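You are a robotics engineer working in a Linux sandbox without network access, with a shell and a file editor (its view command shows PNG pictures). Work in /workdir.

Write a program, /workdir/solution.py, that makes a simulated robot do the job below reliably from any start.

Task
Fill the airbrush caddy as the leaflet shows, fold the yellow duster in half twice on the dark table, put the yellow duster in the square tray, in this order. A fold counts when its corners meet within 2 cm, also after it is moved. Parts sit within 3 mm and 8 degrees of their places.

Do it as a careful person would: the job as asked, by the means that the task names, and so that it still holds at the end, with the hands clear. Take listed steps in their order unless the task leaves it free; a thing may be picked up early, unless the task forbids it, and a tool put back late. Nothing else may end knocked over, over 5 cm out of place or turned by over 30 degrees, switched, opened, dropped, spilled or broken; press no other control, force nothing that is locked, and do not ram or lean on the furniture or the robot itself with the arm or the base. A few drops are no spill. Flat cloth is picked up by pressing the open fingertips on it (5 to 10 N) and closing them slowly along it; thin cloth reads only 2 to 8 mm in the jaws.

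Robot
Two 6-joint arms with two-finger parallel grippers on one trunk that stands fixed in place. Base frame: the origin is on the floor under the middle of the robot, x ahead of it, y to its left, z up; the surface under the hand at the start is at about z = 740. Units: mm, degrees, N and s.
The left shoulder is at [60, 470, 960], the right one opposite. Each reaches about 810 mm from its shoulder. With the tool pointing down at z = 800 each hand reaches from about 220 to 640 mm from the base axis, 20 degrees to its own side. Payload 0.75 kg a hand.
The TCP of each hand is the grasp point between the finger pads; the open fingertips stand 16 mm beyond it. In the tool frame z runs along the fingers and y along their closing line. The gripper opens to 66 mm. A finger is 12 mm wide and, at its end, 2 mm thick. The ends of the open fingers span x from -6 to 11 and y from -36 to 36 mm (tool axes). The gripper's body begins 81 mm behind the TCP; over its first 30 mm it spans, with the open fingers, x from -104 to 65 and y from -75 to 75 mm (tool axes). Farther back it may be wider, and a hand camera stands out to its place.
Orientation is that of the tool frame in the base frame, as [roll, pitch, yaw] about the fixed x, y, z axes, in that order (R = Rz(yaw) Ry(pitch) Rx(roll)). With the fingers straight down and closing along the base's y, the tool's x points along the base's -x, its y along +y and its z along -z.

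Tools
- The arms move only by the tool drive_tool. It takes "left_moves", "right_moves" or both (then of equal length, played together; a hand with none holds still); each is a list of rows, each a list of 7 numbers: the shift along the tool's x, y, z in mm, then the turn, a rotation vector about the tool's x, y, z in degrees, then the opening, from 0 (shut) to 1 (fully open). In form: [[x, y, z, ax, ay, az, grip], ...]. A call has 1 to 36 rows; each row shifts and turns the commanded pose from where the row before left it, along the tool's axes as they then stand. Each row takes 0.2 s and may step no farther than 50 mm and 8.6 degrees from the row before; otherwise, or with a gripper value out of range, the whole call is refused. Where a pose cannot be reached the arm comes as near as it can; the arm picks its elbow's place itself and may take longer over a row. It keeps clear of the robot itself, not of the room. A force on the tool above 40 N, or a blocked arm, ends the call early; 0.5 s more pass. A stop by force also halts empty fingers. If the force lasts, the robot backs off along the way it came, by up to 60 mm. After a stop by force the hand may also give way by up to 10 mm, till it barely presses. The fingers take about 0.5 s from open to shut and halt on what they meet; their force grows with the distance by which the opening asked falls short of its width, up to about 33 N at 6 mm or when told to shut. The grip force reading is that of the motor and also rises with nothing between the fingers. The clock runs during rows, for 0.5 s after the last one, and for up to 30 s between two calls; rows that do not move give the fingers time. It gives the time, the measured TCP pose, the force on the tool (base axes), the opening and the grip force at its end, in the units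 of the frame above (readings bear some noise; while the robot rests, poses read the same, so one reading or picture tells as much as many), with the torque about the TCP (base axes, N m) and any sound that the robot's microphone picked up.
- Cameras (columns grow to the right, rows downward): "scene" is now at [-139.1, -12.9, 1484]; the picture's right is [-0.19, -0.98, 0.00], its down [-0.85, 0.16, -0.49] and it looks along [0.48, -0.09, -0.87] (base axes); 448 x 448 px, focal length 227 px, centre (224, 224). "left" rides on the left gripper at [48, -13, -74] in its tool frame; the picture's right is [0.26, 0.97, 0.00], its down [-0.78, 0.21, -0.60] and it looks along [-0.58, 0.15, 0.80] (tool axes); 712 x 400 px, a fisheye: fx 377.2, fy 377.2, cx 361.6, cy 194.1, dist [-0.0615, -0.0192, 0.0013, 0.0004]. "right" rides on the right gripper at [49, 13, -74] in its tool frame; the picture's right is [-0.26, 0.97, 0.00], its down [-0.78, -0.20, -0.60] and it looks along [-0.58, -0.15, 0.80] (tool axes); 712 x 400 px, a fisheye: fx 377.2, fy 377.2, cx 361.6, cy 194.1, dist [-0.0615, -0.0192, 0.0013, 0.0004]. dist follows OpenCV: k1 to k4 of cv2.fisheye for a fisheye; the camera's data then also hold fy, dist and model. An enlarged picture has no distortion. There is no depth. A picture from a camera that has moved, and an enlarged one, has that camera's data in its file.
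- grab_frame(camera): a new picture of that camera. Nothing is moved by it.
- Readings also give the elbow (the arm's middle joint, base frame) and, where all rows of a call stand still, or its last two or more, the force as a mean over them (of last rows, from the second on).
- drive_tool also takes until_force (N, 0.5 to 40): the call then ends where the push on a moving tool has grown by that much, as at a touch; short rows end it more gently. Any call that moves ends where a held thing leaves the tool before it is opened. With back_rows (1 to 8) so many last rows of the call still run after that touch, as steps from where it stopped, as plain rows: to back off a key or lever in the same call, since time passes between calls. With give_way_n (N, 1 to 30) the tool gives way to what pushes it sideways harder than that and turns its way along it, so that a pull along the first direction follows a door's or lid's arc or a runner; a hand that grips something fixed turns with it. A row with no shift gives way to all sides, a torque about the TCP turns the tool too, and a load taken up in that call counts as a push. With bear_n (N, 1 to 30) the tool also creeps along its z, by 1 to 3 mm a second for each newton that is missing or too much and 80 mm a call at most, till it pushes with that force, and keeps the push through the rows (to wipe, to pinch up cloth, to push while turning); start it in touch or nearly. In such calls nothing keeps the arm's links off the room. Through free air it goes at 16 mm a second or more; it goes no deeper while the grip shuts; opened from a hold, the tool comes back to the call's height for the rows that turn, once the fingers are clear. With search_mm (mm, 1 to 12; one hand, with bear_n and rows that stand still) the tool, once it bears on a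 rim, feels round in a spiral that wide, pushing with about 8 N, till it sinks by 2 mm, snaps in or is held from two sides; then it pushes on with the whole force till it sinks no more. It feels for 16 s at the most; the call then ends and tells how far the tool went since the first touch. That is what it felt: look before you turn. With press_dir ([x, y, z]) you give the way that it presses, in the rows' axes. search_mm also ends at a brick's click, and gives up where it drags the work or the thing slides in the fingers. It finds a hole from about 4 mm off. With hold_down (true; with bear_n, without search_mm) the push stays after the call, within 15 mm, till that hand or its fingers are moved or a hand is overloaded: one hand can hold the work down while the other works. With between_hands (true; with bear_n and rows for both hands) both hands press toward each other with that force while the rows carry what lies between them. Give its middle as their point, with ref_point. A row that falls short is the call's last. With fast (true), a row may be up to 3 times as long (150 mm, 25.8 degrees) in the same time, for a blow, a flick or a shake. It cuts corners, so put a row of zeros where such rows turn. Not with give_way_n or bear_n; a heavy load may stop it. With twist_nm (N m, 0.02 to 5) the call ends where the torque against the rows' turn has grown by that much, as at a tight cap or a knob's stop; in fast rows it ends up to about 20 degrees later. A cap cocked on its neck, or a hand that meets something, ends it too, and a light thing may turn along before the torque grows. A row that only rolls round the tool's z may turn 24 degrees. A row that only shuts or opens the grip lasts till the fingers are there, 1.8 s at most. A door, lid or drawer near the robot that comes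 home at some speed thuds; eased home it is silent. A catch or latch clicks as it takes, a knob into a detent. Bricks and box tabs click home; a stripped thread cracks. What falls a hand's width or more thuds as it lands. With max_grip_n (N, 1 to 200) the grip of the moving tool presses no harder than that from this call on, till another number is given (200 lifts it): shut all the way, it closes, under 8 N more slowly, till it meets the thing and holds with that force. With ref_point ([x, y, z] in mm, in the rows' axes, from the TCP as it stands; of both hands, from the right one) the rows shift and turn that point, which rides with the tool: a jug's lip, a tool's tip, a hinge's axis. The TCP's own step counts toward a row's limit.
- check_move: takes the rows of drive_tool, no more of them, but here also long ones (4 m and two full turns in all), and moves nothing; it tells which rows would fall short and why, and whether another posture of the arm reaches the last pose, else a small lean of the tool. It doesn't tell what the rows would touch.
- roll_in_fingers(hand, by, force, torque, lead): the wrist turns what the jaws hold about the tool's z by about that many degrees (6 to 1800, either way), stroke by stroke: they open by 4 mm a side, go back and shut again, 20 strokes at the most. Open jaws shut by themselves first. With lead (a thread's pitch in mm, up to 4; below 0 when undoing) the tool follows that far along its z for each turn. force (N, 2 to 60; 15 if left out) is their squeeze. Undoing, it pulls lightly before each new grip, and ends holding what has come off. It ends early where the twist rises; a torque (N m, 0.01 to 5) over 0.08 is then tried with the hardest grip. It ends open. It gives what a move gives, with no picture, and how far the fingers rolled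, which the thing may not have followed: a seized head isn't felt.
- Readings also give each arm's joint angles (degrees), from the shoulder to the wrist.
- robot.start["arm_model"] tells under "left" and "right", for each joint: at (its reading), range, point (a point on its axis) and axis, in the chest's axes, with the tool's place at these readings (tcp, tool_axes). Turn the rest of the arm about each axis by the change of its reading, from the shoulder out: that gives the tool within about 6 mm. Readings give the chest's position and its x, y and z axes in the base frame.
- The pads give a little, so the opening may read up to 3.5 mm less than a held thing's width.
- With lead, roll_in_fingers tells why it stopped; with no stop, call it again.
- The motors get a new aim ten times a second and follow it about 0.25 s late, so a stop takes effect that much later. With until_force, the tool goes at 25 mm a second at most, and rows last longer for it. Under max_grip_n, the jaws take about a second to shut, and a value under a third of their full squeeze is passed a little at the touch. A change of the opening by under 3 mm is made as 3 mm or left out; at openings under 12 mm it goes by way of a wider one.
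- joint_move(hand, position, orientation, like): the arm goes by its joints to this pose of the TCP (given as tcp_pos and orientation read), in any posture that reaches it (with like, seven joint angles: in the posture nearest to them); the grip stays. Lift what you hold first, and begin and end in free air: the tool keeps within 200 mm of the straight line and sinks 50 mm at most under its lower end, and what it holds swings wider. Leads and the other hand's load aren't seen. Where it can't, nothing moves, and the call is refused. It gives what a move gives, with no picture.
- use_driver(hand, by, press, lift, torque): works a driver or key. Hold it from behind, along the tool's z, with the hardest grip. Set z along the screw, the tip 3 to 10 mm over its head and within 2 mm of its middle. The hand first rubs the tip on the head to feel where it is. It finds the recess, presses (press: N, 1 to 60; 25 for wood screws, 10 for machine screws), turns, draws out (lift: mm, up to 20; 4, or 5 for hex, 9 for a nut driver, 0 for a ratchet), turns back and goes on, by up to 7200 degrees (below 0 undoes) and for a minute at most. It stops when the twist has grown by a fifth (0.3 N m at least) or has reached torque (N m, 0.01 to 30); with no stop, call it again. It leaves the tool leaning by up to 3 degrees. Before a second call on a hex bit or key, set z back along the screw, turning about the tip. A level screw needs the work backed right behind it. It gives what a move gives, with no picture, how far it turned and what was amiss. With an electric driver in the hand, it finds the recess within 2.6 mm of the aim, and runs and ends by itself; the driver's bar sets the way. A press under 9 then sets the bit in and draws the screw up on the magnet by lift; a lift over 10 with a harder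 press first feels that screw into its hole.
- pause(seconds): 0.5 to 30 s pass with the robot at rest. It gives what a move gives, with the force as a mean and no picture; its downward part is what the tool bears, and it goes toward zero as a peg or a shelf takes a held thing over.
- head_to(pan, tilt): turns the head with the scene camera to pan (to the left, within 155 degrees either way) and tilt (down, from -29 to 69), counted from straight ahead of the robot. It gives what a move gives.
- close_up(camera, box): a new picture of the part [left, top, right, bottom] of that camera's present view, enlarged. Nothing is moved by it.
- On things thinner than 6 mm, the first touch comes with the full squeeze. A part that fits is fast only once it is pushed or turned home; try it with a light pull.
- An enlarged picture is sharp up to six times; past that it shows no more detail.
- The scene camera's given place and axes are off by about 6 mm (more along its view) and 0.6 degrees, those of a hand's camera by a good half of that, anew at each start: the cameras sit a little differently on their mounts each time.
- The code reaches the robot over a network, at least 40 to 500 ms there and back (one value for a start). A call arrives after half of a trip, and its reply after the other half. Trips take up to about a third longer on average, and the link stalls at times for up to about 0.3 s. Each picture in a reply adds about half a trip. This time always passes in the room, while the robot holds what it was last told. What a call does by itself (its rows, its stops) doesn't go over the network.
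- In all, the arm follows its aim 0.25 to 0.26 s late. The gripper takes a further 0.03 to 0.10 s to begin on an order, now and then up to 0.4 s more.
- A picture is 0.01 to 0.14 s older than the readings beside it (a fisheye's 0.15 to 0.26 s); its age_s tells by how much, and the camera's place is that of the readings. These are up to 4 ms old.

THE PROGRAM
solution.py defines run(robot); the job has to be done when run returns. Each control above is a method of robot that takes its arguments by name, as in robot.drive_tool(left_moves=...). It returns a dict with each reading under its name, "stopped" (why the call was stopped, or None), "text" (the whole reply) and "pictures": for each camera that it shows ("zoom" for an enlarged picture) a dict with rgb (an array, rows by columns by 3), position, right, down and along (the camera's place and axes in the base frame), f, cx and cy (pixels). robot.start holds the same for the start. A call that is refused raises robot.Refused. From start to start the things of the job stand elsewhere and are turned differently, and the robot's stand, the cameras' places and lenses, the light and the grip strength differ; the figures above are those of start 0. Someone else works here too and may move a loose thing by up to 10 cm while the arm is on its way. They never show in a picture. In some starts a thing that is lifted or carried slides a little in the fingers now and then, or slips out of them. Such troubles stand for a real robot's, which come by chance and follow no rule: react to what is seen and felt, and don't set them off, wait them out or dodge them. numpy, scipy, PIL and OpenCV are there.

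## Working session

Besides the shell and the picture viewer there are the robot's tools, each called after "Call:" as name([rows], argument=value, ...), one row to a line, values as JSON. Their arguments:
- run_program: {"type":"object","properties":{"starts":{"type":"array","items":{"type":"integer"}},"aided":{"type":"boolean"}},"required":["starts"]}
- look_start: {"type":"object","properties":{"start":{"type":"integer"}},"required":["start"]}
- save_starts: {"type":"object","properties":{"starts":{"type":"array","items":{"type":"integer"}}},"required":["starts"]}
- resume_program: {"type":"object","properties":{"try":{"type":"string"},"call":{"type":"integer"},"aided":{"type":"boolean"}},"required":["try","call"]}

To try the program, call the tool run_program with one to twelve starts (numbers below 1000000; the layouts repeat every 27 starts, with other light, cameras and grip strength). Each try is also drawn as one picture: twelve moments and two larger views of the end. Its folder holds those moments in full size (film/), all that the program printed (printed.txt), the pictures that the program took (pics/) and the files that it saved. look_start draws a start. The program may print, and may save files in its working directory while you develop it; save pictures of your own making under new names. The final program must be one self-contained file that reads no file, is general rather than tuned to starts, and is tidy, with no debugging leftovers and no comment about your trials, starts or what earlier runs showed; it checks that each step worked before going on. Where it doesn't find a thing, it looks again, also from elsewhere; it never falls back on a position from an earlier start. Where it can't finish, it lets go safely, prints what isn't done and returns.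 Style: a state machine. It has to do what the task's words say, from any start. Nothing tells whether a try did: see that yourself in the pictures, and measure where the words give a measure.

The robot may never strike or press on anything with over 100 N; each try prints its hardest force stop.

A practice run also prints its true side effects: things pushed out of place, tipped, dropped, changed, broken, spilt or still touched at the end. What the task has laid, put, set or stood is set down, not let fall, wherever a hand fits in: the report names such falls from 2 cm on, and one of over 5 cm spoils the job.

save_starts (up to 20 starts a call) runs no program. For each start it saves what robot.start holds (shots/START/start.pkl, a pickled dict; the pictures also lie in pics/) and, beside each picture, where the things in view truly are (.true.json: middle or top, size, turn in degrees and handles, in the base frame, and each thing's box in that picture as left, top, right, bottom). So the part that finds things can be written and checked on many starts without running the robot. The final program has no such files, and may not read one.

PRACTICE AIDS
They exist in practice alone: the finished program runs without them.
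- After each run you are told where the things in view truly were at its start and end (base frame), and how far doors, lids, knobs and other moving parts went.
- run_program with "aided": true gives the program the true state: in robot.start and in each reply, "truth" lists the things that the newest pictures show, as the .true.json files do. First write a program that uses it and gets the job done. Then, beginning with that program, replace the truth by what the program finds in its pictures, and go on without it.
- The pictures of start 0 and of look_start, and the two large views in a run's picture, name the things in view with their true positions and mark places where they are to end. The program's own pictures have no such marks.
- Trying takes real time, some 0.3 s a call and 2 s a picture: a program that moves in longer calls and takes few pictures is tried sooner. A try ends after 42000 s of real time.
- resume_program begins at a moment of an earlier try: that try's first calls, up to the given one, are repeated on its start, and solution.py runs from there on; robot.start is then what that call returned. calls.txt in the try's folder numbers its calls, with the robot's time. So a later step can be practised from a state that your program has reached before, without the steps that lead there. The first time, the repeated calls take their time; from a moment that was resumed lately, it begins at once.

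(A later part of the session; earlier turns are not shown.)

```bash
cd /workdir; cat src/50_plan.py
```

```text
# ---------------------------------------------------------------- planning

class World:
    """What is known of the table and the things on it."""

    def __init__(self, caddy):
        self.parts, self.duster, self.tray = {}, None, None
        self.disproved = []     # names and places of matches that a closer look did not bear out
        self.set_caddy(caddy)

    def set_caddy(self, caddy, leaflet=-168):
        self.caddy = Thing('caddy', CADDY, caddy, spread(0.15, 0.08))
        self.board = Thing('board', BOARD, caddy @ BOARD_FROM_CADDY)
        self.table = Thing('table', Block((-2000, -2000, 0), (2000, 2000, TABLE_Z)), np.eye(4))
        self.table_edge, self.board_edge, self.leaflet = caddy[0, 3] - 297, caddy[1, 3] - 151, leaflet
        # The hands stay off the wall behind the caddy, the leaflet stand beside it and the robot's own base.
        self.walls = [Thing('wall', Block((175, -2000, -10), (900, 2000, 900)), caddy),
                      Thing('leaflet', Block((0, -640, -20), (200, leaflet + 13, 305)), caddy @ pose(turn(Y * 22), (14, 0, -10))),
                      Thing('robot', Block((-500, -2000, 0), (176, 2000, 890)), np.eye(4))]

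    @property
    def floors(self):
        """What things may stand on."""
        return [self.table, self.board, self.caddy] + ([self.tray] if self.tray else [])

    def place(self, name):
        """The pose of a part when it is in the caddy."""
        if name == 'airbrush':
            return self.caddy.T @ Caddy.GROOVE
        return self.caddy.T @ pose(position=(*KIT[name][2], Caddy.FLOOR))

    def error(self, part):
        """Distance and angle of a part from its place."""
        placed = part.at(self.place(part.name))
        return norm(part.middle - placed.middle), apart(part, placed)

    def fits(self, part):
        off, turned = self.error(part)
        return off < 2.7 and turned < 6

    def reachable(self, points):
        """Whether points are over the open table tops."""
        x, y, _ = np.moveaxis(carry(inverse(self.caddy.T), points), -1, 0)
        return (x > -300) & (x < np.where(y > self.leaflet, 170, 25))

    def others(self, name=None):
        return [part for part in self.parts.values() if part.name != name]

    def clearance(self, poses, cloud, skip=None, off_walls=0):
        """Least distance of a cloud in the tool frame from everything, for each pose.
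        The fingertips may come three times as near to what things stand on."""
        points = (cloud @ np.swapaxes(poses[:, :3, :3], 1, 2) + poses[:, None, :3, 3]).reshape(-1, 3)
        gap = np.full(len(points), 40.0)
        low = np.flatnonzero(points[:, 2] < TABLE_Z + 130)
        for thing in self.floors:
            gap[low] = np.minimum(gap[low], thing.distance(points[low]))
        gap *= np.tile(np.where(abs(cloud[:, 2] - Fingers.TIP + 4) < 7, 3, 1), len(poses))
        for thing in self.others(skip):
            near = low[((points[low] - thing.middle) ** 2).sum(1) < (thing.shape.reach + 30) ** 2]
            gap[near] = np.minimum(gap[near], thing.distance(points[near]))
        for thing in self.walls:
            gap[thing.distance(points) < off_walls] = -1
        return gap.reshape(len(poses), -1).min(1)

    def has_room(self, part):
        """Whether a part would lie flat at its pose, with room round it."""
        points = carry(part.T, part.shape.surface(8)[0])
        on_board = self.board.distance(points * (1, 1, 0) + Z * (BOARD_Z - 5)) < 0
        return on_board.all() == on_board.any() and all(other.distance(points).min() > 14 for other in self.others(part.name) + [self.caddy])

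    def free_spots(self, skip):
        """Roomy places on the board, or failing that on the duster, to put a part down for a new grip."""
        grid = np.stack(np.meshgrid(np.arange(-140, 0, 20), np.arange(-120, 121, 20), 0), -1).reshape(-1, 3)
        spots = [(point, 0) for point in carry(self.board.T, grid)]
        if self.duster is not None:
            middle = self.duster.middle
            spots += [(middle + (x, y, 0), 3) for x in range(-90, 91, 30) for y in range(-90, 91, 30)]
        points = np.array([point for point, _ in spots])
        room = np.min([thing.distance(points + 15 * Z) for thing in self.others(skip) + [self.caddy]], 0)
        chosen = []
        for index in np.argsort([extra * 30 - min(gap, 70) for gap, (_, extra) in zip(room, spots)]):
            if room[index] > 32 and all(norm(points[index] - other) > 75 for other, _ in chosen):
                chosen.append(spots[index])
        return chosen


PLAY = 8.0      # how much wider than a part the fingers open
PAD = np.array([3.5, 0, Fingers.TIP - 3.7])     # the point of the pads that a part's axis runs through
HAND_CAMERA = np.array([48.0, 0, -74])
OVER_GROOVE = 3.7       # the fingertips are on the caddy before the airbrush is at the bottom of its groove


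def hand_cloud(arm, opening):
    return np.vstack([Fingers(opening).points(), hand_points(arm.side)])


def load_cloud(arm, opening=0):
    """Points on a hand and on what it holds."""
    cloud = hand_cloud(arm, max(arm.opening, opening))
    return cloud if arm.held is None else np.vstack([cloud, carry(arm.held.T, arm.held.shape.surface(9)[0])])


class Holds:
    """The ways to hold a part, or only a given one: tool poses in its frame, widths and costs."""

    def __init__(self, shape, only=None):
        self.spins = np.array([pose(turn(Z * spin)) for spin in range(0, 1 if shape is AIRBRUSH else 360, 10)])
        if only:
            self.T, self.width, self.cost = only[0][None], np.array([only[1]]), np.zeros(1)
            return
        if shape is AIRBRUSH:
            leans, rolls = range(40, 141, 10), range(0, 360, 10)
            grips = [(BARREL_AXIS, 6.3, height, extra) for height, extra in ((-11, 0), (2, 0.3), (-28, 1.5), (36, 2))]
            grips.append((shifted(VALVE_AXIS, -Z * 1.6), 5.5, 20, 2.5))      # to roll it over from its other side
            options = [(grip, roll, side * lean) for grip in grips[:4] for roll in rolls for lean in leans for side in (1, -1)]
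            options += [(grips[4], roll, lean) for roll in (-90, 90) for lean in range(-180, 180, 4)]
        else:
            shoulder = shape.z[shape.r > shape.radius - 0.3].max()
            grips = [(np.eye(4), shape.radius, shoulder - below, extra) for below, extra in ((8, 0), (4, 0.5), (14, 0.3))]
            if shape.height > shoulder + 15:
                grips.append((np.eye(4), 8.2, shoulder + 10, 3))
            leans = (0, 8, 16, 24, 32, 38, 43, 47, 51, 55, 60, 67, 78, 90)
            options = [(grip, 0, lean) for grip in grips for lean in sorted({*leans, *np.negative(leans)})]
        T = np.array([axis @ pose(pointing(roll, lean), Z * height) @ pose(position=-PAD)
                      for (axis, _, height, _), roll, lean in options])
        width, cost = np.array([(2 * grip[1], grip[3]) for grip, _, _ in options]).T
        clouds = {w: np.vstack([Fingers(w + PLAY).points(), hand_points(1), hand_points(-1)]) for w in set(width)}
        free = np.array([shape.distance(carry(tool, clouds[w])).min() > 2 for tool, w in zip(T, width)])
        if shape is not AIRBRUSH and shape.height < 35:
            # Seen from straight above, a short part does not show how it leans.
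            sight = unit(T[:, :3, :3] @ HAND_CAMERA + T[:, :3, 3] - shape.middle)
            cost = cost + 2.5 * np.clip((sight[:, 2] - np.cos(20 * RAD)) / 0.04, 0, 1)
        self.T, self.width, self.cost = T[free], width[free], cost[free]


def posture_cost(arm, poses):
    """How awkward tool poses are for the arm; infinite where it can't take them."""
    q = arm.calibration.joints(poses)
    margin = arm.margin(q)
    cost = (np.maximum(1 - margin / (20, 6, 10, 40, 14, 14), 0) ** 2).sum(-1) * 3
    cost += (q[..., 3] / 110) ** 2 + (q[..., 5] / 170) ** 2 + (np.maximum(48 - q[..., 2], 0) / 16) ** 2
    return np.where(margin.min(-1) > 0, cost, np.inf)


def best_tools(world, arm, part, holds, wanted, needs_view):
    """For each wanted hold of a part at its pose: the least cost and the tool pose that has it."""
    poses = part.T @ holds.spins[:, None] @ holds.T[None]
    lean = np.arccos(np.clip(-poses[..., 2, 2], -1, 1)) / RAD
    camera_dip = -np.arcsin(np.clip(poses[..., 2, 0], -1, 1)) / RAD
    askew = np.arcsin(np.clip(abs(poses[..., 2, 1]), 0, 1)) / RAD
    cost = (lean / 40) ** 2 + (askew / 8) ** 2 + needs_view * np.minimum(np.maximum(camera_dip - 12, 0) / 8, 3) ** 2
    cost[(lean > 72) | (askew > 40) | ~wanted] = np.inf
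    open_ = np.isfinite(cost)
    cost[open_] += posture_cost(arm, poses[open_]) + 0.3 * posture_cost(arm, shifted(poses[open_], Z * 85))
    for width in set(holds.width):
        open_ = np.isfinite(cost) & (holds.width == width)
        if open_.any():
            gap = world.clearance(poses[open_], hand_cloud(arm, width + PLAY), part.name, 10)
            cost[open_] += np.where(gap > 2.5, np.maximum(10 - gap, 0) ** 2 / 8, np.inf)
    best, columns = cost.argmin(0), np.arange(len(holds.T))
    return cost[best, columns], poses[best, columns]


class Move:
    """One arm takes a part with one hold from where it is to a goal."""

    def __init__(self, cost, arm, part, width, pick, goal, place, final):
        self.cost, self.arm, self.part, self.width = cost, arm, part, width
        self.pick, self.goal, self.place, self.final = pick, goal, place, final


class Planner:
    """Chooses the next move for a part: into its place, or to a spot from where that is easier."""
    DETOUR = 7.0

    def __init__(self, world, arms):
        self.world, self.arms, self.holds = world, arms, {}
        self.random = np.random.default_rng(0)

    def rests(self, part, spot, as_it_lies=False):
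        """Poses in which a part may rest at a spot, each with the poses to let go at and their costs."""
        if as_it_lies:
            attitudes = [turn(Z * heading) @ part.T[:3, :3] for heading in range(0, 360, 30)]
            rests = [pose(rotation, spot - rotation @ part.shape.middle) for rotation in attitudes]
            sunk = spot[2] - carry(rests[0], part.shape.surface(3)[0])[:, 2].min()
            rests = [shifted(T, Z * sunk) for T in rests]
            return [(T, [(T, 0)]) for T in rests if self.world.has_room(part.at(T))]
        if part.shape is AIRBRUSH:
            flat = [pose(turn(Z * heading), spot + Z * BARREL.radius) for heading in range(30, 390, 30)]
            return [(T, [(self.rolled(T, roll), roll / 25) for roll in (0, 25, 50, 68)]) for T in flat if self.world.has_room(part.at(T))]
        return [(pose(position=spot), [(pose(position=spot), 0)])]

    @staticmethod
    def rolled(T, roll):
        """The airbrush with its valve raised; let go so, it rolls back by itself."""
        trigger = 16 * np.sin(roll * RAD) + 4 * np.cos(roll * RAD)
        return shifted(T, Z * max(trigger - BARREL.radius, 0)) @ pose(turn(X * roll))

    def goal(self, part):
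        return shifted(self.world.place(part.name), Z * OVER_GROOVE * (part.shape is AIRBRUSH))

    def next_move(self, part, failures):
        world, goal = self.world, self.goal(part)
        if part.name not in self.holds:
            self.holds[part.name] = Holds(part.shape)
        holds = self.holds[part.name]
        every = np.ones(len(holds.T), bool)
        hold_cost = holds.cost + self.random.uniform(0, 1.5 * failures, len(holds.T))
        picks = {arm: best_tools(world, arm, part, holds, every, True) for arm in self.arms}
        places = {arm: best_tools(world, arm, part.at(goal), holds, every, True) for arm in self.arms}

        def cheapest(arm, target, placing, extra, final):
            total = picks[arm][0] + placing[0] + hold_cost + extra + (arm is not self.arms[0])
            k = total.argmin()
            return Move(total[k], arm, part, holds.width[k], picks[arm][1][k], target, placing[1][k], final)

        def onward(arm, rest):
            """What the move after this one costs: into the caddy, or a roll of the airbrush onto its other side."""
            placing = places[arm][0]
            if part.shape is AIRBRUSH and rest[2, 2] < 0:
                over = self.rolled(pose(turn(Z * bearing(rest[:3, 0])), rest[:3, 3]), 68)
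                placing = best_tools(world, arm, part.at(over), holds, every, False)[0] + self.DETOUR
            return (best_tools(world, arm, part.at(rest), holds, np.isfinite(placing), True)[0] + placing + holds.cost).min()

        best = min((cheapest(arm, goal, places[arm], 0, True) for arm in self.arms), key=lambda move: move.cost)
        floor = self.DETOUR + min(cost.min() for cost, _ in picks.values()) + min(cost.min() for cost, _ in places.values())
        lying = part.T[2, 2] < (-0.9 if part.shape is AIRBRUSH else 0.3)
        for as_it_lies, (spot, spot_cost) in itertools.product((False, True)[:1 + lying], world.free_spots(part.name)):
            for rest, releases in self.rests(part, spot, as_it_lies):
                if floor + spot_cost + 1.5 + 12 * as_it_lies > best.cost:
                    continue
                ahead = self.DETOUR + spot_cost + min(onward(arm, rest) for arm in self.arms)
                for arm, (release, extra) in itertools.product(self.arms, releases):
                    placing = best_tools(world, arm, part.at(release), holds, picks[arm][0] + ahead + extra < best.cost, False)
                    best = min(best, cheapest(arm, release, placing, ahead + extra, False), key=lambda move: move.cost)
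        if not np.isfinite(best.cost):
            raise Trouble(f'no way to take the {part.name}')
        return best

    def rid(self, arm, may_place):
        """A move that puts what the arm already holds into its place, or else down at a free spot."""
        held, tool = arm.held, arm.T
        hold = Holds(held.shape, (inverse(held.T), arm.opening + 1))
        options = [(self.goal(held), 0, True)] * may_place
        for as_it_lies, (spot, spot_cost) in itertools.product((False, True), self.world.free_spots(held.name)):
            options += [(release, self.DETOUR + spot_cost + extra + 15 * as_it_lies, False)
                        for _, releases in self.rests(held.at(tool @ held.T), spot, as_it_lies) for release, extra in releases]
        best = Move(np.inf, *[None] * 7)
        for goal, extra, final in options:
            if extra < best.cost:
                (cost,), (place,) = best_tools(self.world, arm, held.at(goal), hold, np.ones(1, bool), final)
                best = min(best, Move(cost + extra, arm, held, hold.width[0], None, goal, place, final), key=lambda move: move.cost)
        if not np.isfinite(best.cost):
            raise Trouble(f'no place to put the {held.name} down')
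        return best


def raised(T, height):
    return shifted(T, Z * np.maximum(height - T[..., 2, 3], 0)[..., None])


def travel_route(world, arm, goal, opening, margin=12):
    """Up, across and down to a pose, as low as there is room for the hand and its load."""
    start, calibration, cloud = arm.T, arm.calibration, load_cloud(arm, opening)
    heights = np.arange(min(start[2, 3], goal[2, 3]), 1150, 15)
    for height, pull in sorted(itertools.product(heights, (0, 60, 130)), key=lambda way: way[0] + 0.7 * way[1]):
        a, b = raised(start, height), raised(goal, height)
        qa, qb = calibration.joints(a), calibration.joints(b)
        if min(arm.margin(qa).min(), arm.margin(qb).min()) < -1.4:
            continue
        count = max(row_count(a, b, 0.9), int(abs(qb - qa).max() / 5.5) + 2, pull // 10)

        def across(share):
            poses = raised(calibration.tool(qa + (qb - qa) * share[:, None]), height)
            homeward = unit((arm.chain.shoulder - poses[:, :3, 3]) * (1, 1, 0))
            return shifted(poses, homeward * pull * np.sin(np.pi * share)[:, None])

        fine = across(np.linspace(0, 1, 3 * count))
        if arm.margin(calibration.joints(fine)).min() > -1.4 and world.clearance(fine, cloud).min() > margin:
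            up = straight(start, a, 0.45) if a[2, 3] > start[2, 3] + 0.5 else fine[:0]
            down = straight(b, goal) if b[2, 3] > goal[2, 3] + 0.5 else fine[:0]
            return arm.route(np.concatenate([up, across(eased(count)), down])), len(up)
    raise Trouble('no free way for the hand')


def travel(world, arm, goal, opening=None, margin=12):
    """Go to a pose over everything; the fingers take their new opening on the way across."""
    now = arm.grip * arm.WIDEST
    opening = now if opening is None else opening
    route, rising = travel_route(world, arm, goal, opening, margin)
    if not arm.aim_known:
        if rising:
            arm.follow(route[:rising], free=False)
        arm.jump(route[rising - 1] if rising else arm.q)
        route, rising = route[rising:], 0
    arm.follow(route, np.where(np.arange(len(route)) < rising, now, opening))


def clear_above(world, arm, T, cloud, skip=None, least=25):
    """The lowest pose straight above T where a cloud has room."""
    poses = shifted(np.tile(T, (14, 1, 1)), np.outer(least + 8 * np.arange(14), Z))
    return poses[np.argmax(np.r_[world.clearance(poses, cloud, skip)[:-1] > 14, True])]


def viewpoint(world, arm, target, distance, heading, lean=0, room=50):
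    """A tool pose from which the hand camera sees a target, as near to the wished one as the arm allows."""
    options = np.array(list(itertools.product(range(-180, 180, 15), range(-50, 51, 10), (1, 1.25, 1.6, 2.1))))
    poses = np.tile(np.eye(4), (len(options), 1, 1))
    poses[:, :3, :3] = hinge(Z, options[:, 0]) @ hinge(-Y, options[:, 1]) @ pointing(0)
    sight = unit((-0.36, 0.12 * arm.side, 0.93)) * distance * options[:, 2:] + arm.calibration.mount[:3, 3]
    poses[:, :3, 3] = target - (poses[:, :3, :3] @ sight[..., None])[..., 0]
    cost = (posture_cost(arm, poses) + (wrap(options[:, 0] - heading) / 30) ** 2 + ((options[:, 1] - lean) / 20) ** 2
            + 6 * (options[:, 2] - 1))
    cost[poses[:, 2, 3] < TABLE_Z + 95 + room] = np.inf
    order = np.argsort(cost)[:min(300, np.isfinite(cost).sum())]
    if len(order):
        order = order[world.clearance(poses[order], hand_cloud(arm, arm.WIDEST)) > min(room, 35)]
    if not len(order):
        raise Trouble('no pose to look from')
    return poses[order[0]]
```

```bash
cd /workdir; cat src/80_job.py; cat dev/drv/c11.py
```

```text
# ----------------------------------------------------------------- the job

class Job:
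    """The state machine. Each state is a method that gives the next state."""
    PARTS = ['airbrush', *KIT]
    WORK_AREA = [np.array([500, y, BOARD_Z]) for y in (130, -250, 480)]

    def __init__(self, robot):
        self.link = Link(robot)
        self.head, self.arms = Head(self.link), [Arm(self.link, name) for name in ('left', 'right')]
        self.world = self.planner = self.view = None
        self.placed, self.stowed, self.failures, self.undone = [], False, Counter(), []

    def run(self, state):
        while state is not None:
            save_job(self, state.__name__)  # dev
            try:
                state = state()
            except Trouble as trouble:
                note('TROUBLE', state.__name__, trouble)  # dev
                state = self.after(trouble, state)
        self.undone += [f'the {name} is not in the caddy' for name in self.PARTS if name not in self.placed]
        self.undone += ['the duster is not in the tray, folded twice'] * (not self.stowed)
        if self.undone:
            print('Not done:', '; '.join(dict.fromkeys(self.undone)))

    @property
    def waiting(self):
        """The parts that still have to go in, in the leaflet's order."""
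        return [name for name in self.PARTS if name not in self.placed and self.failures[name] < 7]

    def after(self, trouble, state):
        """Count a failure and choose the state that recovers from it."""
        if state == self.fill and self.waiting:
            self.failures[self.waiting[0]] += 1
            return self.free_hands
        self.failures[state.__name__] += 1
        if self.failures[state.__name__] < 5:
            return self.free_hands if self.waiting else self.free_duster
        self.undone.append(str(trouble))
        return None if state == self.finish else self.finish

    def alone(self, arm):
        """Get one arm ready to work, with the other out of its way."""
        for other in self.arms:
            if other is not arm:
                park(self.world, other)
        if not arm.calibrated:
            calibrate(self.world, arm)
            if arm.side < 0 and self.world.duster is not None:
                calibrate_over_duster(self.world, arm)
        return arm

    def look_over(self, target):
        """A view of the scene camera with both hands out of it."""
        for arm in self.arms:
            park(self.world, arm)
        view = self.head.survey(target)
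        balance(view, self.head.tones)
        return view

    def locate_caddy(self):
        for target in self.WORK_AREA:
            view = self.look_over(target)
            try:
                if self.world is not None and self.head.confirms(view, self.world):
                    return view
                caddy = self.head.level(view, find_caddy(view))
            except Trouble:
                continue
            if self.world is None:
                self.world = World(caddy)
                self.planner = Planner(self.world, self.arms)
            self.world.set_caddy(caddy)
            reference = board_tones(view, self.world)
            self.head.tones = view.balance = self.head.tones if reference is None else reference
            self.world.set_caddy(caddy, leaflet_edge(view, caddy))
            for name in self.placed:
                self.world.parts[name] = self.world.parts[name].at(self.world.place(name))
            return view
        raise Trouble('the caddy is not found')

    def survey(self):
        """Find the caddy, the duster and every part that is not yet in its place."""
        view = self.locate_caddy()
        world = self.world
        try:
            world.duster = Cloth(view)
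        except Trouble:
            world.duster = None
        loose = [name for name in self.PARTS if name not in self.placed]
        world.parts = {name: world.parts[name] for name in self.placed}
        for name in loose:
            part = Thing(name, shape_of(name), world.place(name))
            if self.failures[name] and merit_of(view, part, world.others() + [world.caddy]) > 0.85:
                world.parts[name] = part
        world.parts.update(Finder(view, world).find([name for name in loose if name not in world.parts]))
        return self.seek if self.missing() else self.fill

    def missing(self):
        """The parts that are not found, or only faintly after a faint match has proved wrong."""
        parts, misled = self.world.parts, [name for name, _ in self.world.disproved]
        return [name for name in self.waiting if name not in parts or (name in misled and parts[name].merit < 0.85)]

    def seek(self):
        """Look for missing parts to both sides, then from above with a hand camera."""
        world, missing = self.world, self.missing()
        spots = carry(world.caddy.T, [(x, y, 0) for y in (0, -190, 190, -380) for x in (-190, -20)])
        for index, target in enumerate(self.WORK_AREA[1:] + list(spots)):
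            if index < 2:
                view = self.look_over(target)
            else:
                arm = self.alone(self.arms[int(target[1] < -100)])
                hover(world, arm, target, 300)
                view = arm.look(frame_at(target, 130))
            for name, part in Finder(view, world).find(missing).items():
                if name not in world.parts or part.merit > world.parts[name].merit:
                    world.parts[name] = part
            missing = [name for name in missing if name not in world.parts or world.parts[name].merit < 0.8]
            if not missing:
                break
        return self.fill

    def fill(self):
        """Take the next part one move nearer to its place."""
        if not self.waiting:
            return self.review
        name, world = self.waiting[0], self.world
        if name not in world.parts:
            raise Trouble(f'the {name} is not found')
        if not world.parts[name].plain or self.failures[name] >= 2:
            examine(world, self.alone(self.arms[int(world.parts[name].middle[1] < -120)]), name)
        move = self.planner.next_move(world.parts[name], self.failures[name])
        note('PLAN', name, move.arm.name, move.final, move.cost, move.width, move.pick[:3, 2], move.goal[:3, 3], move.arm.calibration.joints(move.pick), move.arm.calibration.joints(move.place))  # dev
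        self.alone(move.arm)
        Handler(world, move).run()
        self.failures[name] += 0.5
        return self.recheck

    def tick_off(self, name):
        self.world.parts[name] = Thing(name, shape_of(name), self.world.place(name))
        self.placed.append(name)

    def recheck(self):
        """Tick the next part off if it was last seen in its place, or near it and a closer look shows it there."""
        for name in self.waiting[:1]:
            part = self.world.parts.get(name)
            note('RESULT', name, part and np.array(self.world.error(part)), part and part.plain)  # dev
            if part is not None and self.world.error(part)[0] < 6:
                if (part.plain and self.world.fits(part)) or is_seated(self.world, self.alone(self.arms[0]), name):
                    self.tick_off(name)
        return self.fill

    def free_hands(self):
        """Put down what a hand still holds and draw it back."""
        for arm in self.arms:
            if arm.held is not None and arm.opening > 5:
                name = arm.held.name
                arm.move(clear_above(self.world, arm, arm.T, load_cloud(arm), least=5), pace=0.3, free=False)
                Handler(self.world, self.planner.rid(arm, self.failures[name] < 2.5 and not self.failures['free_hands'])).put()
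            arm.held = None
            if not arm.parked and self.world is not None:
                withdraw(self.world, arm)
        self.failures['free_hands'] = 0
        if self.world is not None:
            self.recheck()
        return self.survey

    def review(self):
        """See that every part is still in its place, and give those that were left out a second round."""
        view, world = self.locate_caddy(), self.world
        self.failures['review'] += 1
        if self.failures['review'] > 2:
            return self.see_duster
        for name in list(self.placed):
            merit = merit_of(view, world.parts[name], world.others(name) + [world.caddy])
            note('review', name, merit, np.array(world.parts[name].why))  # dev
            if merit < 0.72 and not is_seated(world, self.alone(self.arms[0]), name):
                self.placed.remove(name)
        for name in set(self.PARTS) - set(self.placed):
            self.failures[name] = min(self.failures[name], 3)
        return self.survey if self.waiting else self.see_duster

    def locate_duster(self):
        """Find the duster, and the tray unless the duster covers it."""
        world = self.world
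        for shift in ((-130, -414, 0), (-130, -250, 0), (-100, -600, 0)):
            view = self.look_over(at_height(world.caddy.T[:3, 3] + shift, 0))
            with suppress(Trouble):
                world.duster = Cloth(view)
                if world.tray is None or norm(world.duster.middle - world.tray.middle) > 90:
                    world.tray = find_tray(view)
                seen(self, view)  # dev
                if world.duster.whole:
                    return world.duster
        raise Trouble('the duster and the tray are not seen')

    def see_duster(self):
        """Tell by the duster's outline how far the work on it has got."""
        duster = self.locate_duster()
        in_tray = norm(duster.middle - self.world.tray.middle) < 45
        self.stowed = in_tray and duster.folds == 2
        self.failures[duster.folds] += 1
        note('notch', duster.notch(0), duster.notch(1))  # dev
        if in_tray or duster.folds is None or self.failures[duster.folds] > 5:
            return self.finish
        if duster.folds == 2 and duster.notch(0) > 20:
            self.undone.append('the corners of the duster do not meet')
        return (self.fold_once, self.fold_again, self.stow)[duster.folds]

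    def fold_once(self):
        for arm in self.arms[::-1]:
            if not arm.knows_duster:
                calibrate_over_duster(self.world, self.alone(arm))
        fold_once(self.world, self.head, *self.arms)
        return self.see_duster

    def fold_again(self):
        fold_again(self.world, self.head, self.arms[1])
        return self.see_duster

    def stow(self):
        stow(self.world, self.arms[1])
        return self.see_duster

    def free_duster(self):
        """Lower the duster where a hand still holds it, let go and draw back."""
        for arm in self.arms:
            if not arm.parked:
                if 0.4 < arm.opening < 15 and tips(arm)[2] > TABLE_Z + 30:
                    arm.move(shifted(arm.T, Z * (TABLE_Z + 26 - tips(arm)[2])), pace=0.3, free=False)
        for arm in self.arms:
            if not arm.parked:
                arm.set_opening(44)
                withdraw(self.world, arm)
        return self.see_duster

    def finish(self):
        for arm in self.arms:
            if arm.held is None:
                park(self.world, arm)
        return None


def run(robot):
    job = Job(robot)
    job.run(job.survey)

def mark(view, tag, points):
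    im = view.rgb.copy()
    for k, (u, v) in enumerate(view.project(np.array(points))): cv2.circle(im, (int(np.clip(u, -99, 9999)), int(np.clip(v, -99, 9999))), 5, [(0, 255, 255), (255, 0, 255), (255, 0, 0), (255, 0, 0)][k], 2)
    dump(im, f'{_stage[0]} {tag}')
def probe(tag, arms=(), extra=None, size=85):
    job = _job[0]; tag = f'{_stage[0]} {tag}'
    if not arms: dump(job.head.glance(frame_at(at_height(np.mean([tips(a) for a in job.arms if not a.parked] or [job.world.duster.middle], 0), 60), 170)).rgb, tag)
    for arm in arms: dump(arm.look(frame_at(at_height(tips(arm), 5), size)).rgb, tag)
    record(job, tag, extra)
def record(job, tag, extra=None):
    tell(_last[0], tag); d = truth_things(_last[0]).get('yellow duster')
    with open('et.pkl', 'ab') as f: pickle.dump(dict(tag=tag, c=d and np.array(d['own_corners']) + getattr(job, 'offset', 0), top=d and d.get('top_z'), tips=np.array([tips(a) for a in job.arms]), T=[a.T for a in job.arms], jaws=[a.opening for a in job.arms], P={}, extra=extra), f)
def seen(job, view):
    d = job.world.duster; tag = {0: 'flat', 1: 'half', 2: 'quarter', None: 'rumpled'}[d.folds]
    if norm(d.middle - job.world.tray.middle) < 80: tag = 'stowed'
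    t = truth_things(_last[0]).get('yellow duster')
    if d.folds == 0 and t: job.offset = (d.corners.mean(0) - np.mean(t['own_corners'], 0)) * (1, 1, 0)
    pickle.dump(dict(rgb=view.rgb, f=view.f, centre=view.centre, T=view.T, balance=view.balance), open(f"{tag}_{_state['calls']}.pkl", 'wb'))
    note('cloth', tag, d.corners[:, :2].ravel(), d.size, d.area, d.whole, 'tray', job.world.tray.middle); record(job, tag); wall(tag)
    dump(job.head.glance(frame_at(d.middle, 150)).rgb, tag); _stage[0] = str((d.folds or 0) + 1)
def on_duster(job):
    d = job.world and job.world.duster
    if not d: return []
    hull = cv2.convexHull(np.float32(d.outline[:, :2]))
    return [n for n, p in job.world.parts.items() if cv2.pointPolygonTest(hull, tuple(map(float, p.middle[:2])), True) > -38]
_t0 = time.time(); _n = [0, 0]
def cloth_only():
    Job.review = lambda self: self.see_duster
    Job.waiting = property(lambda self: [n for n in self.PARTS if n not in self.placed and self.failures[n] < 4 and (n in on_duster(self) or any(a.held and a.held.name == n for a in self.arms))])
def run(robot):
    wall('start'); n = _n[0] = int(os.getcwd().split('start')[-1].split('_')[0]) if 'start' in os.getcwd() else 0
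    resumed = robot.start['time_s'] > 5
    if 3000 <= n < 4000: Job.see_duster = lambda self: self.finish
    elif 4000 <= n < 20000: cloth_only()
    variant(n)
    if resumed:
        import glob
        t = robot.start['time_s']; best = None
        for d in sorted(glob.glob(f'/workdir/runs/0*_start{n}')):
            if d == os.getcwd() or not os.path.exists(d + '/notes.txt'): continue
            for m in re.finditer(r'\[(\d+) (\d+)s\] STATE (\w+)', open(d + '/notes.txt').read()):
                if abs(int(m[2]) - t) < 6 and best is None and m[3] != 'see_duster': best = (f'{d}/jobs/{m[1]}.pkl', m[3])
        note('RESUME', str(best), t); job = _job[0] = load_job(robot, best[0]); _last[0] = robot.start; _stage[0] = str(job.world.duster.folds + 1)
        record(job, ['flat', 'half', 'quarter'][job.world.duster.folds]); quiet(lambda: job.run(getattr(job, best[1])))
    else:
        job = _job[0] = Job(robot); quiet(lambda: job.run(job.survey))
    wall('end')
```

```bash
cd /workdir; cat src/20_shapes.py
```

```text
# ------------------------------------------------------------------ shapes
# A shape gives its signed distance, the edges and the coloured surface that
# an eye may see, and a sphere (middle, reach) that holds it.

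TABLE_Z = 740.0
BOARD_Z = 750.0


def ring_points(radius, height, step, least=8):
    a = np.linspace(0, 2 * np.pi, max(least, int(2 * np.pi * radius / step)), endpoint=False)
    out = np.c_[np.cos(a), np.sin(a), 0 * a]
    return out * radius + Z * height, np.cross(Z, out)


def line_points(a, b, step):
    a, b = np.array(a, float), np.array(b, float)
    count = max(1, int(round(norm(b - a) / step)))
    along = (np.arange(count)[:, None] + 0.5) / count
    return a + along * (b - a), np.tile(unit(b - a), (count, 1))


def joined(pieces):
    return tuple(np.concatenate(column) for column in zip(*pieces))


def box_distance(points, low, high):
    out = np.maximum(np.array(low) - points, points - np.array(high))
    return norm(np.maximum(out, 0)) + np.minimum(out.max(-1), 0)


class Round:
    """A body of revolution about z. Each profile row holds a radius, a height
    and the material from there to the next row."""

    def __init__(self, profile, faint=()):
        self.r = np.array([row[0] for row in profile], float)
        self.z = np.array([row[1] for row in profile], float)
        self.materials = [row[2] for row in profile[:-1]]
        self.rims = [i for i in range(len(profile)) if self.r[i] > 0 and i not in faint]
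        self.radius, self.height = self.r.max(), self.z.max()
        self.middle = Z * (self.z.min() + self.height) / 2
        self.reach = np.hypot(self.radius, np.ptp(self.z) / 2)

    def distance(self, points):
        z = points[..., 2]
        side = np.hypot(points[..., 0], points[..., 1]) - np.interp(z, self.z[1:-1], self.r[1:-1])
        end = np.maximum(self.z[0] - z, z - self.height)
        return np.hypot(np.maximum(side, 0), np.maximum(end, 0)) + np.minimum(np.maximum(side, end), 0)

    def edges(self, eye, step):
        pieces = [ring_points(self.r[i], self.z[i], step) for i in self.rims]
        for r0, z0, r1, z1 in zip(self.r, self.z, self.r[1:], self.z[1:]):
            if z1 - z0 < 2.5:
                continue
            cosine = (r0 + (eye[2] - z0) * (r1 - r0) / (z1 - z0)) / max(np.hypot(*eye[:2]), 1e-6)
            if abs(cosine) < 1:
                for side in (1, -1):
                    out = towards(bearing(eye) + side * np.arccos(cosine) / RAD)
                    pieces.append(line_points(out * r0 + Z * z0, out * r1 + Z * z1, step))
        return joined(pieces)

    def surface(self, step, eye=None):
        points, materials = [], []
        for r0, z0, r1, z1, material in zip(self.r, self.z, self.r[1:], self.z[1:], self.materials):
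            for r, _, z in line_points((r0, 0, z0), (r1, 0, z1), step)[0]:
                ring = ring_points(r, z, step, least=3)[0]
                if eye is not None:
                    normal = unit(unit(ring * (1, 1, 0)) * (z1 - z0) - Z * (r1 - r0))
                    ring = ring[(normal * unit(eye - ring)).sum(1) > 0.35]
                points.append(ring)
                materials += [material] * len(ring)
        return np.concatenate(points), np.array(materials)


class Compound:
    """Several shapes, each at its own pose."""

    def __init__(self, members, middle, reach):
        self.members = [(shape, T, inverse(T)) for shape, T in members]
        self.middle, self.reach = np.array(middle, float), reach

    def distance(self, points):
        return np.min([shape.distance(carry(back, points)) for shape, _, back in self.members], 0)

    def edges(self, eye, step):
        pieces = []
        for shape, T, back in self.members:
            points, tangents = shape.edges(carry(back, eye), step)
            pieces.append((carry(T, points), tangents @ T[:3, :3].T))
        return joined(pieces)

    def surface(self, step, eye=None):
        pieces = []
        for shape, T, back in self.members:
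            points, materials = shape.surface(step, None if eye is None else carry(back, eye))
            pieces.append((carry(T, points), materials))
        return joined(pieces)


class Block:
    """A box whose edges are those of its top."""

    def __init__(self, low, high):
        self.low, self.high = np.array(low, float), np.array(high, float)
        self.middle, self.reach = (self.low + self.high) / 2, norm(self.high - self.low) / 2

    def distance(self, points):
        return box_distance(points, self.low, self.high)

    def edges(self, eye, step):
        (x0, y0, _), (x1, y1, z) = self.low, self.high
        corners = [(x0, y0, z), (x1, y0, z), (x1, y1, z), (x0, y1, z), (x0, y0, z)]
        return joined([line_points(a, b, 2 * step) for a, b in zip(corners, corners[1:])])


def standing(radius, foot, *rows, faint=()):
    """A round part with a chamfered foot, given from the chamfer upwards."""
    return Round([(0, 0, foot), (radius - 1.1, 0, foot), (radius, 1.1, foot), *rows, (0, rows[-1][1], None)],
                 faint=(1, *(3 + i for i in faint)))


def bottle(colour, radius=12, shoulder=41):
    return standing(radius, colour, (radius, 7, colour + ' label'), (radius, 28, colour), (radius, shoulder, colour),
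                    (8.2, shoulder + 3, colour), (8.2, shoulder + 13, colour), (4, shoulder + 15, colour),
                    (3, shoulder + 21, colour), faint=(0, 1))


def cup(radius, height):
    return standing(radius, 'mirror', (radius, height - 4.5, 'steel'), (2.9, height - 2.8, 'mirror'),
                    (1.7, height, 'steel'))


# The airbrush lies along its x axis, nose first; its air valve points along y.
BARREL = Round([(0, -75, 'red'), (3, -75, 'red'), (6.3, -35, 'red'), (6.3, -5, 'chrome'),
                (6, 45, 'chrome'), (2, 75, 'chrome'), (0, 75, None)], faint=(2, 4))
VALVE = Round([(0, 3, 'chrome'), (5.5, 3, 'chrome'), (5.5, 24, 'chrome'), (4.4, 24, 'chrome'),
               (4.4, 32, 'chrome'), (0, 32, None)], faint=(1, 3))
TRIGGER = Round([(0, -16, 'chrome'), (4, -16, 'chrome'), (4, -14, 'chrome'), (1.3, -14, 'chrome'),
                 (1.3, -5, 'chrome'), (0, -5, None)], faint=(3, 4))
BARREL_AXIS, VALVE_AXIS = pose(turn(Y * 90)), pose(turn(-X * 90), X * 18)
AIRBRUSH = Compound([(BARREL, BARREL_AXIS), (VALVE, VALVE_AXIS), (TRIGGER, VALVE_AXIS)], (0, 0, 0), 76)
AIRBRUSH.radius = BARREL.radius

# The round parts in the leaflet's order: shape, ring colour, and the place and
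# radius of the hole on the caddy (x away from its front, y to the left).
KIT = {
    'moisture trap': (standing(10.5, 'teal', (10.5, 26, 'black'), (10.5, 38, 'black'), (5, 38, 'black'),
                               (5, 45, 'black'), faint=(2,)),
                      'black', (4, 15.2), 10.9),
    'small colour cup': (cup(8.5, 27), 'steel', (4, 55.2), 8.95),
    'large colour cup': (cup(13, 30), 'steel', (4, 98.2), 13.45),
    'needle oil bottle': (standing(8.45, 'purple', (8.45, 4, 'purple label'), (8.45, 16, 'purple'),
                                   (8.45, 23, 'purple'), (8.2, 33.5, 'purple'), (4, 36, 'purple'),
                                   (3, 42, 'purple'), faint=(0, 1, 2)),
                          'purple', (4, -101.8), 8.9),
    'nozzle pot': (standing(9.5, 'orange', (9.5, 18, 'orange'), (9.5, 27, 'orange'), (8.6, 28, 'orange')),
                   'orange', (4, -61.8), 9.9),
    'brass hose coupler': (standing(7, 'brass', (7, 16.8, 'brass'), (7, 29, 'brass'), (6.5, 30, 'brass'),
                                    (2.8, 30, 'bore'), faint=(1,)),
                           'brass', (4, -23.8), 7.45),
    'cleaner bottle': (bottle('white', 15, 47), 'white', (49.8, 94.2), 15.55),
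    'green paint bottle': (bottle('green'), 'green', (49.8, -97.8), 12.3),
    'blue paint bottle': (bottle('blue'), 'blue', (49.8, -50.8), 12.3),
    'yellow paint bottle': (bottle('yellow'), 'yellow', (49.8, -3.8), 12.3),
    'red paint bottle': (bottle('red'), 'red', (49.8, 43.2), 12.3),
}


def shape_of(name):
    return KIT[name][0] if name in KIT else AIRBRUSH


def key_colour(name):
    return KIT[name][1] if name in KIT else 'red'


class Caddy:
    """The caddy, with its origin under its middle at the height of the board."""
    TOP, SHELF, FLOOR, RING_WIDTH = 21.0, 13.0, 9.0, 3.5
    GROOVE = pose(turn(Z * 90), (-36.9, 0.2, FLOOR + BARREL.radius))
    SHELF_EDGE = [(-16.2, 120), (-72.2, 120), (-72.2, 25.9), (-44.3, 25.9), (-44.3, 76.7), (-29.5, 76.7),
                  (-29.5, -76.7), (-44.3, -76.7), (-44.3, 10.7), (-72.2, 10.7), (-72.2, -120), (-16.2, -120)]
    middle, reach = Z * 10, 141

    def __init__(self):
        self.rack = Block((-16.2, -120, 0), (73.8, 120, self.TOP))
        self.shelf = Block((-72.2, -120, 0), (-16.2, 120, self.SHELF))

    def distance(self, points):
        return np.minimum(self.rack.distance(points), self.shelf.distance(points))

    def edges(self, eye, step):
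        pieces = [self.rack.edges(eye, step)]
        for a, b in zip(self.SHELF_EDGE, self.SHELF_EDGE[1:]):
            pieces.append(line_points((*a, self.SHELF), (*b, self.SHELF), 2 * step))
        for _, _, (x, y), radius in KIT.values():
            for r in (radius, radius + self.RING_WIDTH):
                points, tangents = ring_points(r, self.TOP, step)
                pieces.append((points + (x, y, 0), tangents))
        return joined(pieces)


class Tray:
    """The square tray, with its origin under its middle."""
    HALF, RIM, FLOOR = 100.0, 22.0, 4.0
    middle, reach = Z * 11, 142

    def __init__(self):
        self.outside = Block((-self.HALF, -self.HALF, 0), (self.HALF, self.HALF, self.RIM))
        self.hollow = Block((4 - self.HALF, 4 - self.HALF, self.FLOOR), (self.HALF - 4, self.HALF - 4, 500))

    def distance(self, points):
        return np.maximum(self.outside.distance(points), -self.hollow.distance(points))

    def edges(self, eye, step):
        return self.outside.edges(eye, step)


CADDY, TRAY = Caddy(), Tray()
BOARD = Block((-170, -150, -10), (170, 150, 0))
BOARD_FROM_CADDY = pose(position=(-91, 0, 0))


class Fingers:
    """Both fingers at one opening, in the tool frame."""
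    TIP = 16.0
    DEPTHS = np.array([0, 58, 64, 76, 85, 97.0])
    BACK = np.array([-1, -21.5, -27, -31, -22, -22.0])
    FRONT = np.array([8.5, 20.7, 29, 32, 22, 22.0])
    middle, reach = -Z * 33, 85

    def __init__(self, opening):
        self.half = opening / 2 + 0.5

    def section(self, depth):
        """Spans in x and in |y| at a depth behind the fingertips."""
        return (np.interp(depth, self.DEPTHS, self.BACK), np.interp(depth, self.DEPTHS, self.FRONT),
                self.half + 0.09 * depth, self.half + np.minimum(2.9 + 0.41 * depth, 27))

    def distance(self, points):
        x, y, depth = points[..., 0], abs(points[..., 1]), self.TIP - points[..., 2]
        back, front, inner, outer = self.section(np.clip(depth, 0, None))
        return np.max([back - x, x - front, inner - y, y - outer, -depth], 0)

    def points(self):
        out = []
        for depth in (0, 5, 10, 16, 23, 30, 38, 46, 55, 64, 76, 88):
            back, front, inner, outer = self.section(depth)
            for x in np.linspace(back, front, 2 + depth // 20):
                out += [(x, side * y, self.TIP - depth) for side in (1, -1) for y in (inner, outer)]
        return np.array(out)


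class Fingertips:
    """The outline of the fingers' ends as the hand camera sees it."""
    middle, reach = Z * Fingers.TIP, 0

    def __init__(self, opening):
        self.fingers = Fingers(opening)

    def edges(self, eye, step):
        (back, front, inner, outer), far = self.fingers.section(0), self.fingers.section(32)
        tip = Fingers.TIP
        return joined([line_points(np.multiply(a, (1, side, 1)), np.multiply(b, (1, side, 1)), 1) for side in (1, -1)
                       for a, b in (((back, inner, tip), (far[0], far[2], tip - 32)),
                                    ((front, outer, tip), (far[1], far[3], tip - 32)),
                                    ((back + 0.5, inner, tip), (front - 0.5, inner, tip)))])


def hand_points(side):
    """Points on the rail, the hand camera, the mount opposite it and the wrist."""
    rail = [(x, y, -81) for x in (-22, -7, 7, 22) for y in np.linspace(-76, 76, 11)]
    plate = [(x, y, -107) for x in (-36, 36) for y in np.linspace(-76, 76, 11)]
    camera = [(x, y - 15 * side, z) for x, z in ((42, -83), (48, -74), (57, -70), (63, -78), (68, -87))
              for y in (-10, 0, 10)]
    mount = [(x, y, z) for x, z in ((-37, -86), (-60, -112), (-74, -106), (-87, -100), (-100, -94), (-114, -118))
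             for y in (-21, -7, 7, 21)]
    wrist = [(x, y, z) for x in (-30, 30) for y in (-30, 0, 30) for z in (-135, -170, -205)]
    return np.array(rail + plate + camera + mount + wrist, float)


class Thing:
    """A shape at a pose, with the covariance of that pose."""

    def __init__(self, name, shape, T, doubt=spread(1.5, 2)):
        self.name, self.shape, self.T, self.doubt = name, shape, T, doubt
        self.plain = True       # whether it is beyond doubt what it is and which way up
        self.merit = 1.0        # how well it explained the view that it was found in

    def at(self, T):
        return Thing(self.name, self.shape, T, self.doubt)

    @property
    def middle(self):
        return carry(self.T, self.shape.middle)

    def distance(self, points):
        return self.shape.distance(carry(inverse(self.T), points))
```

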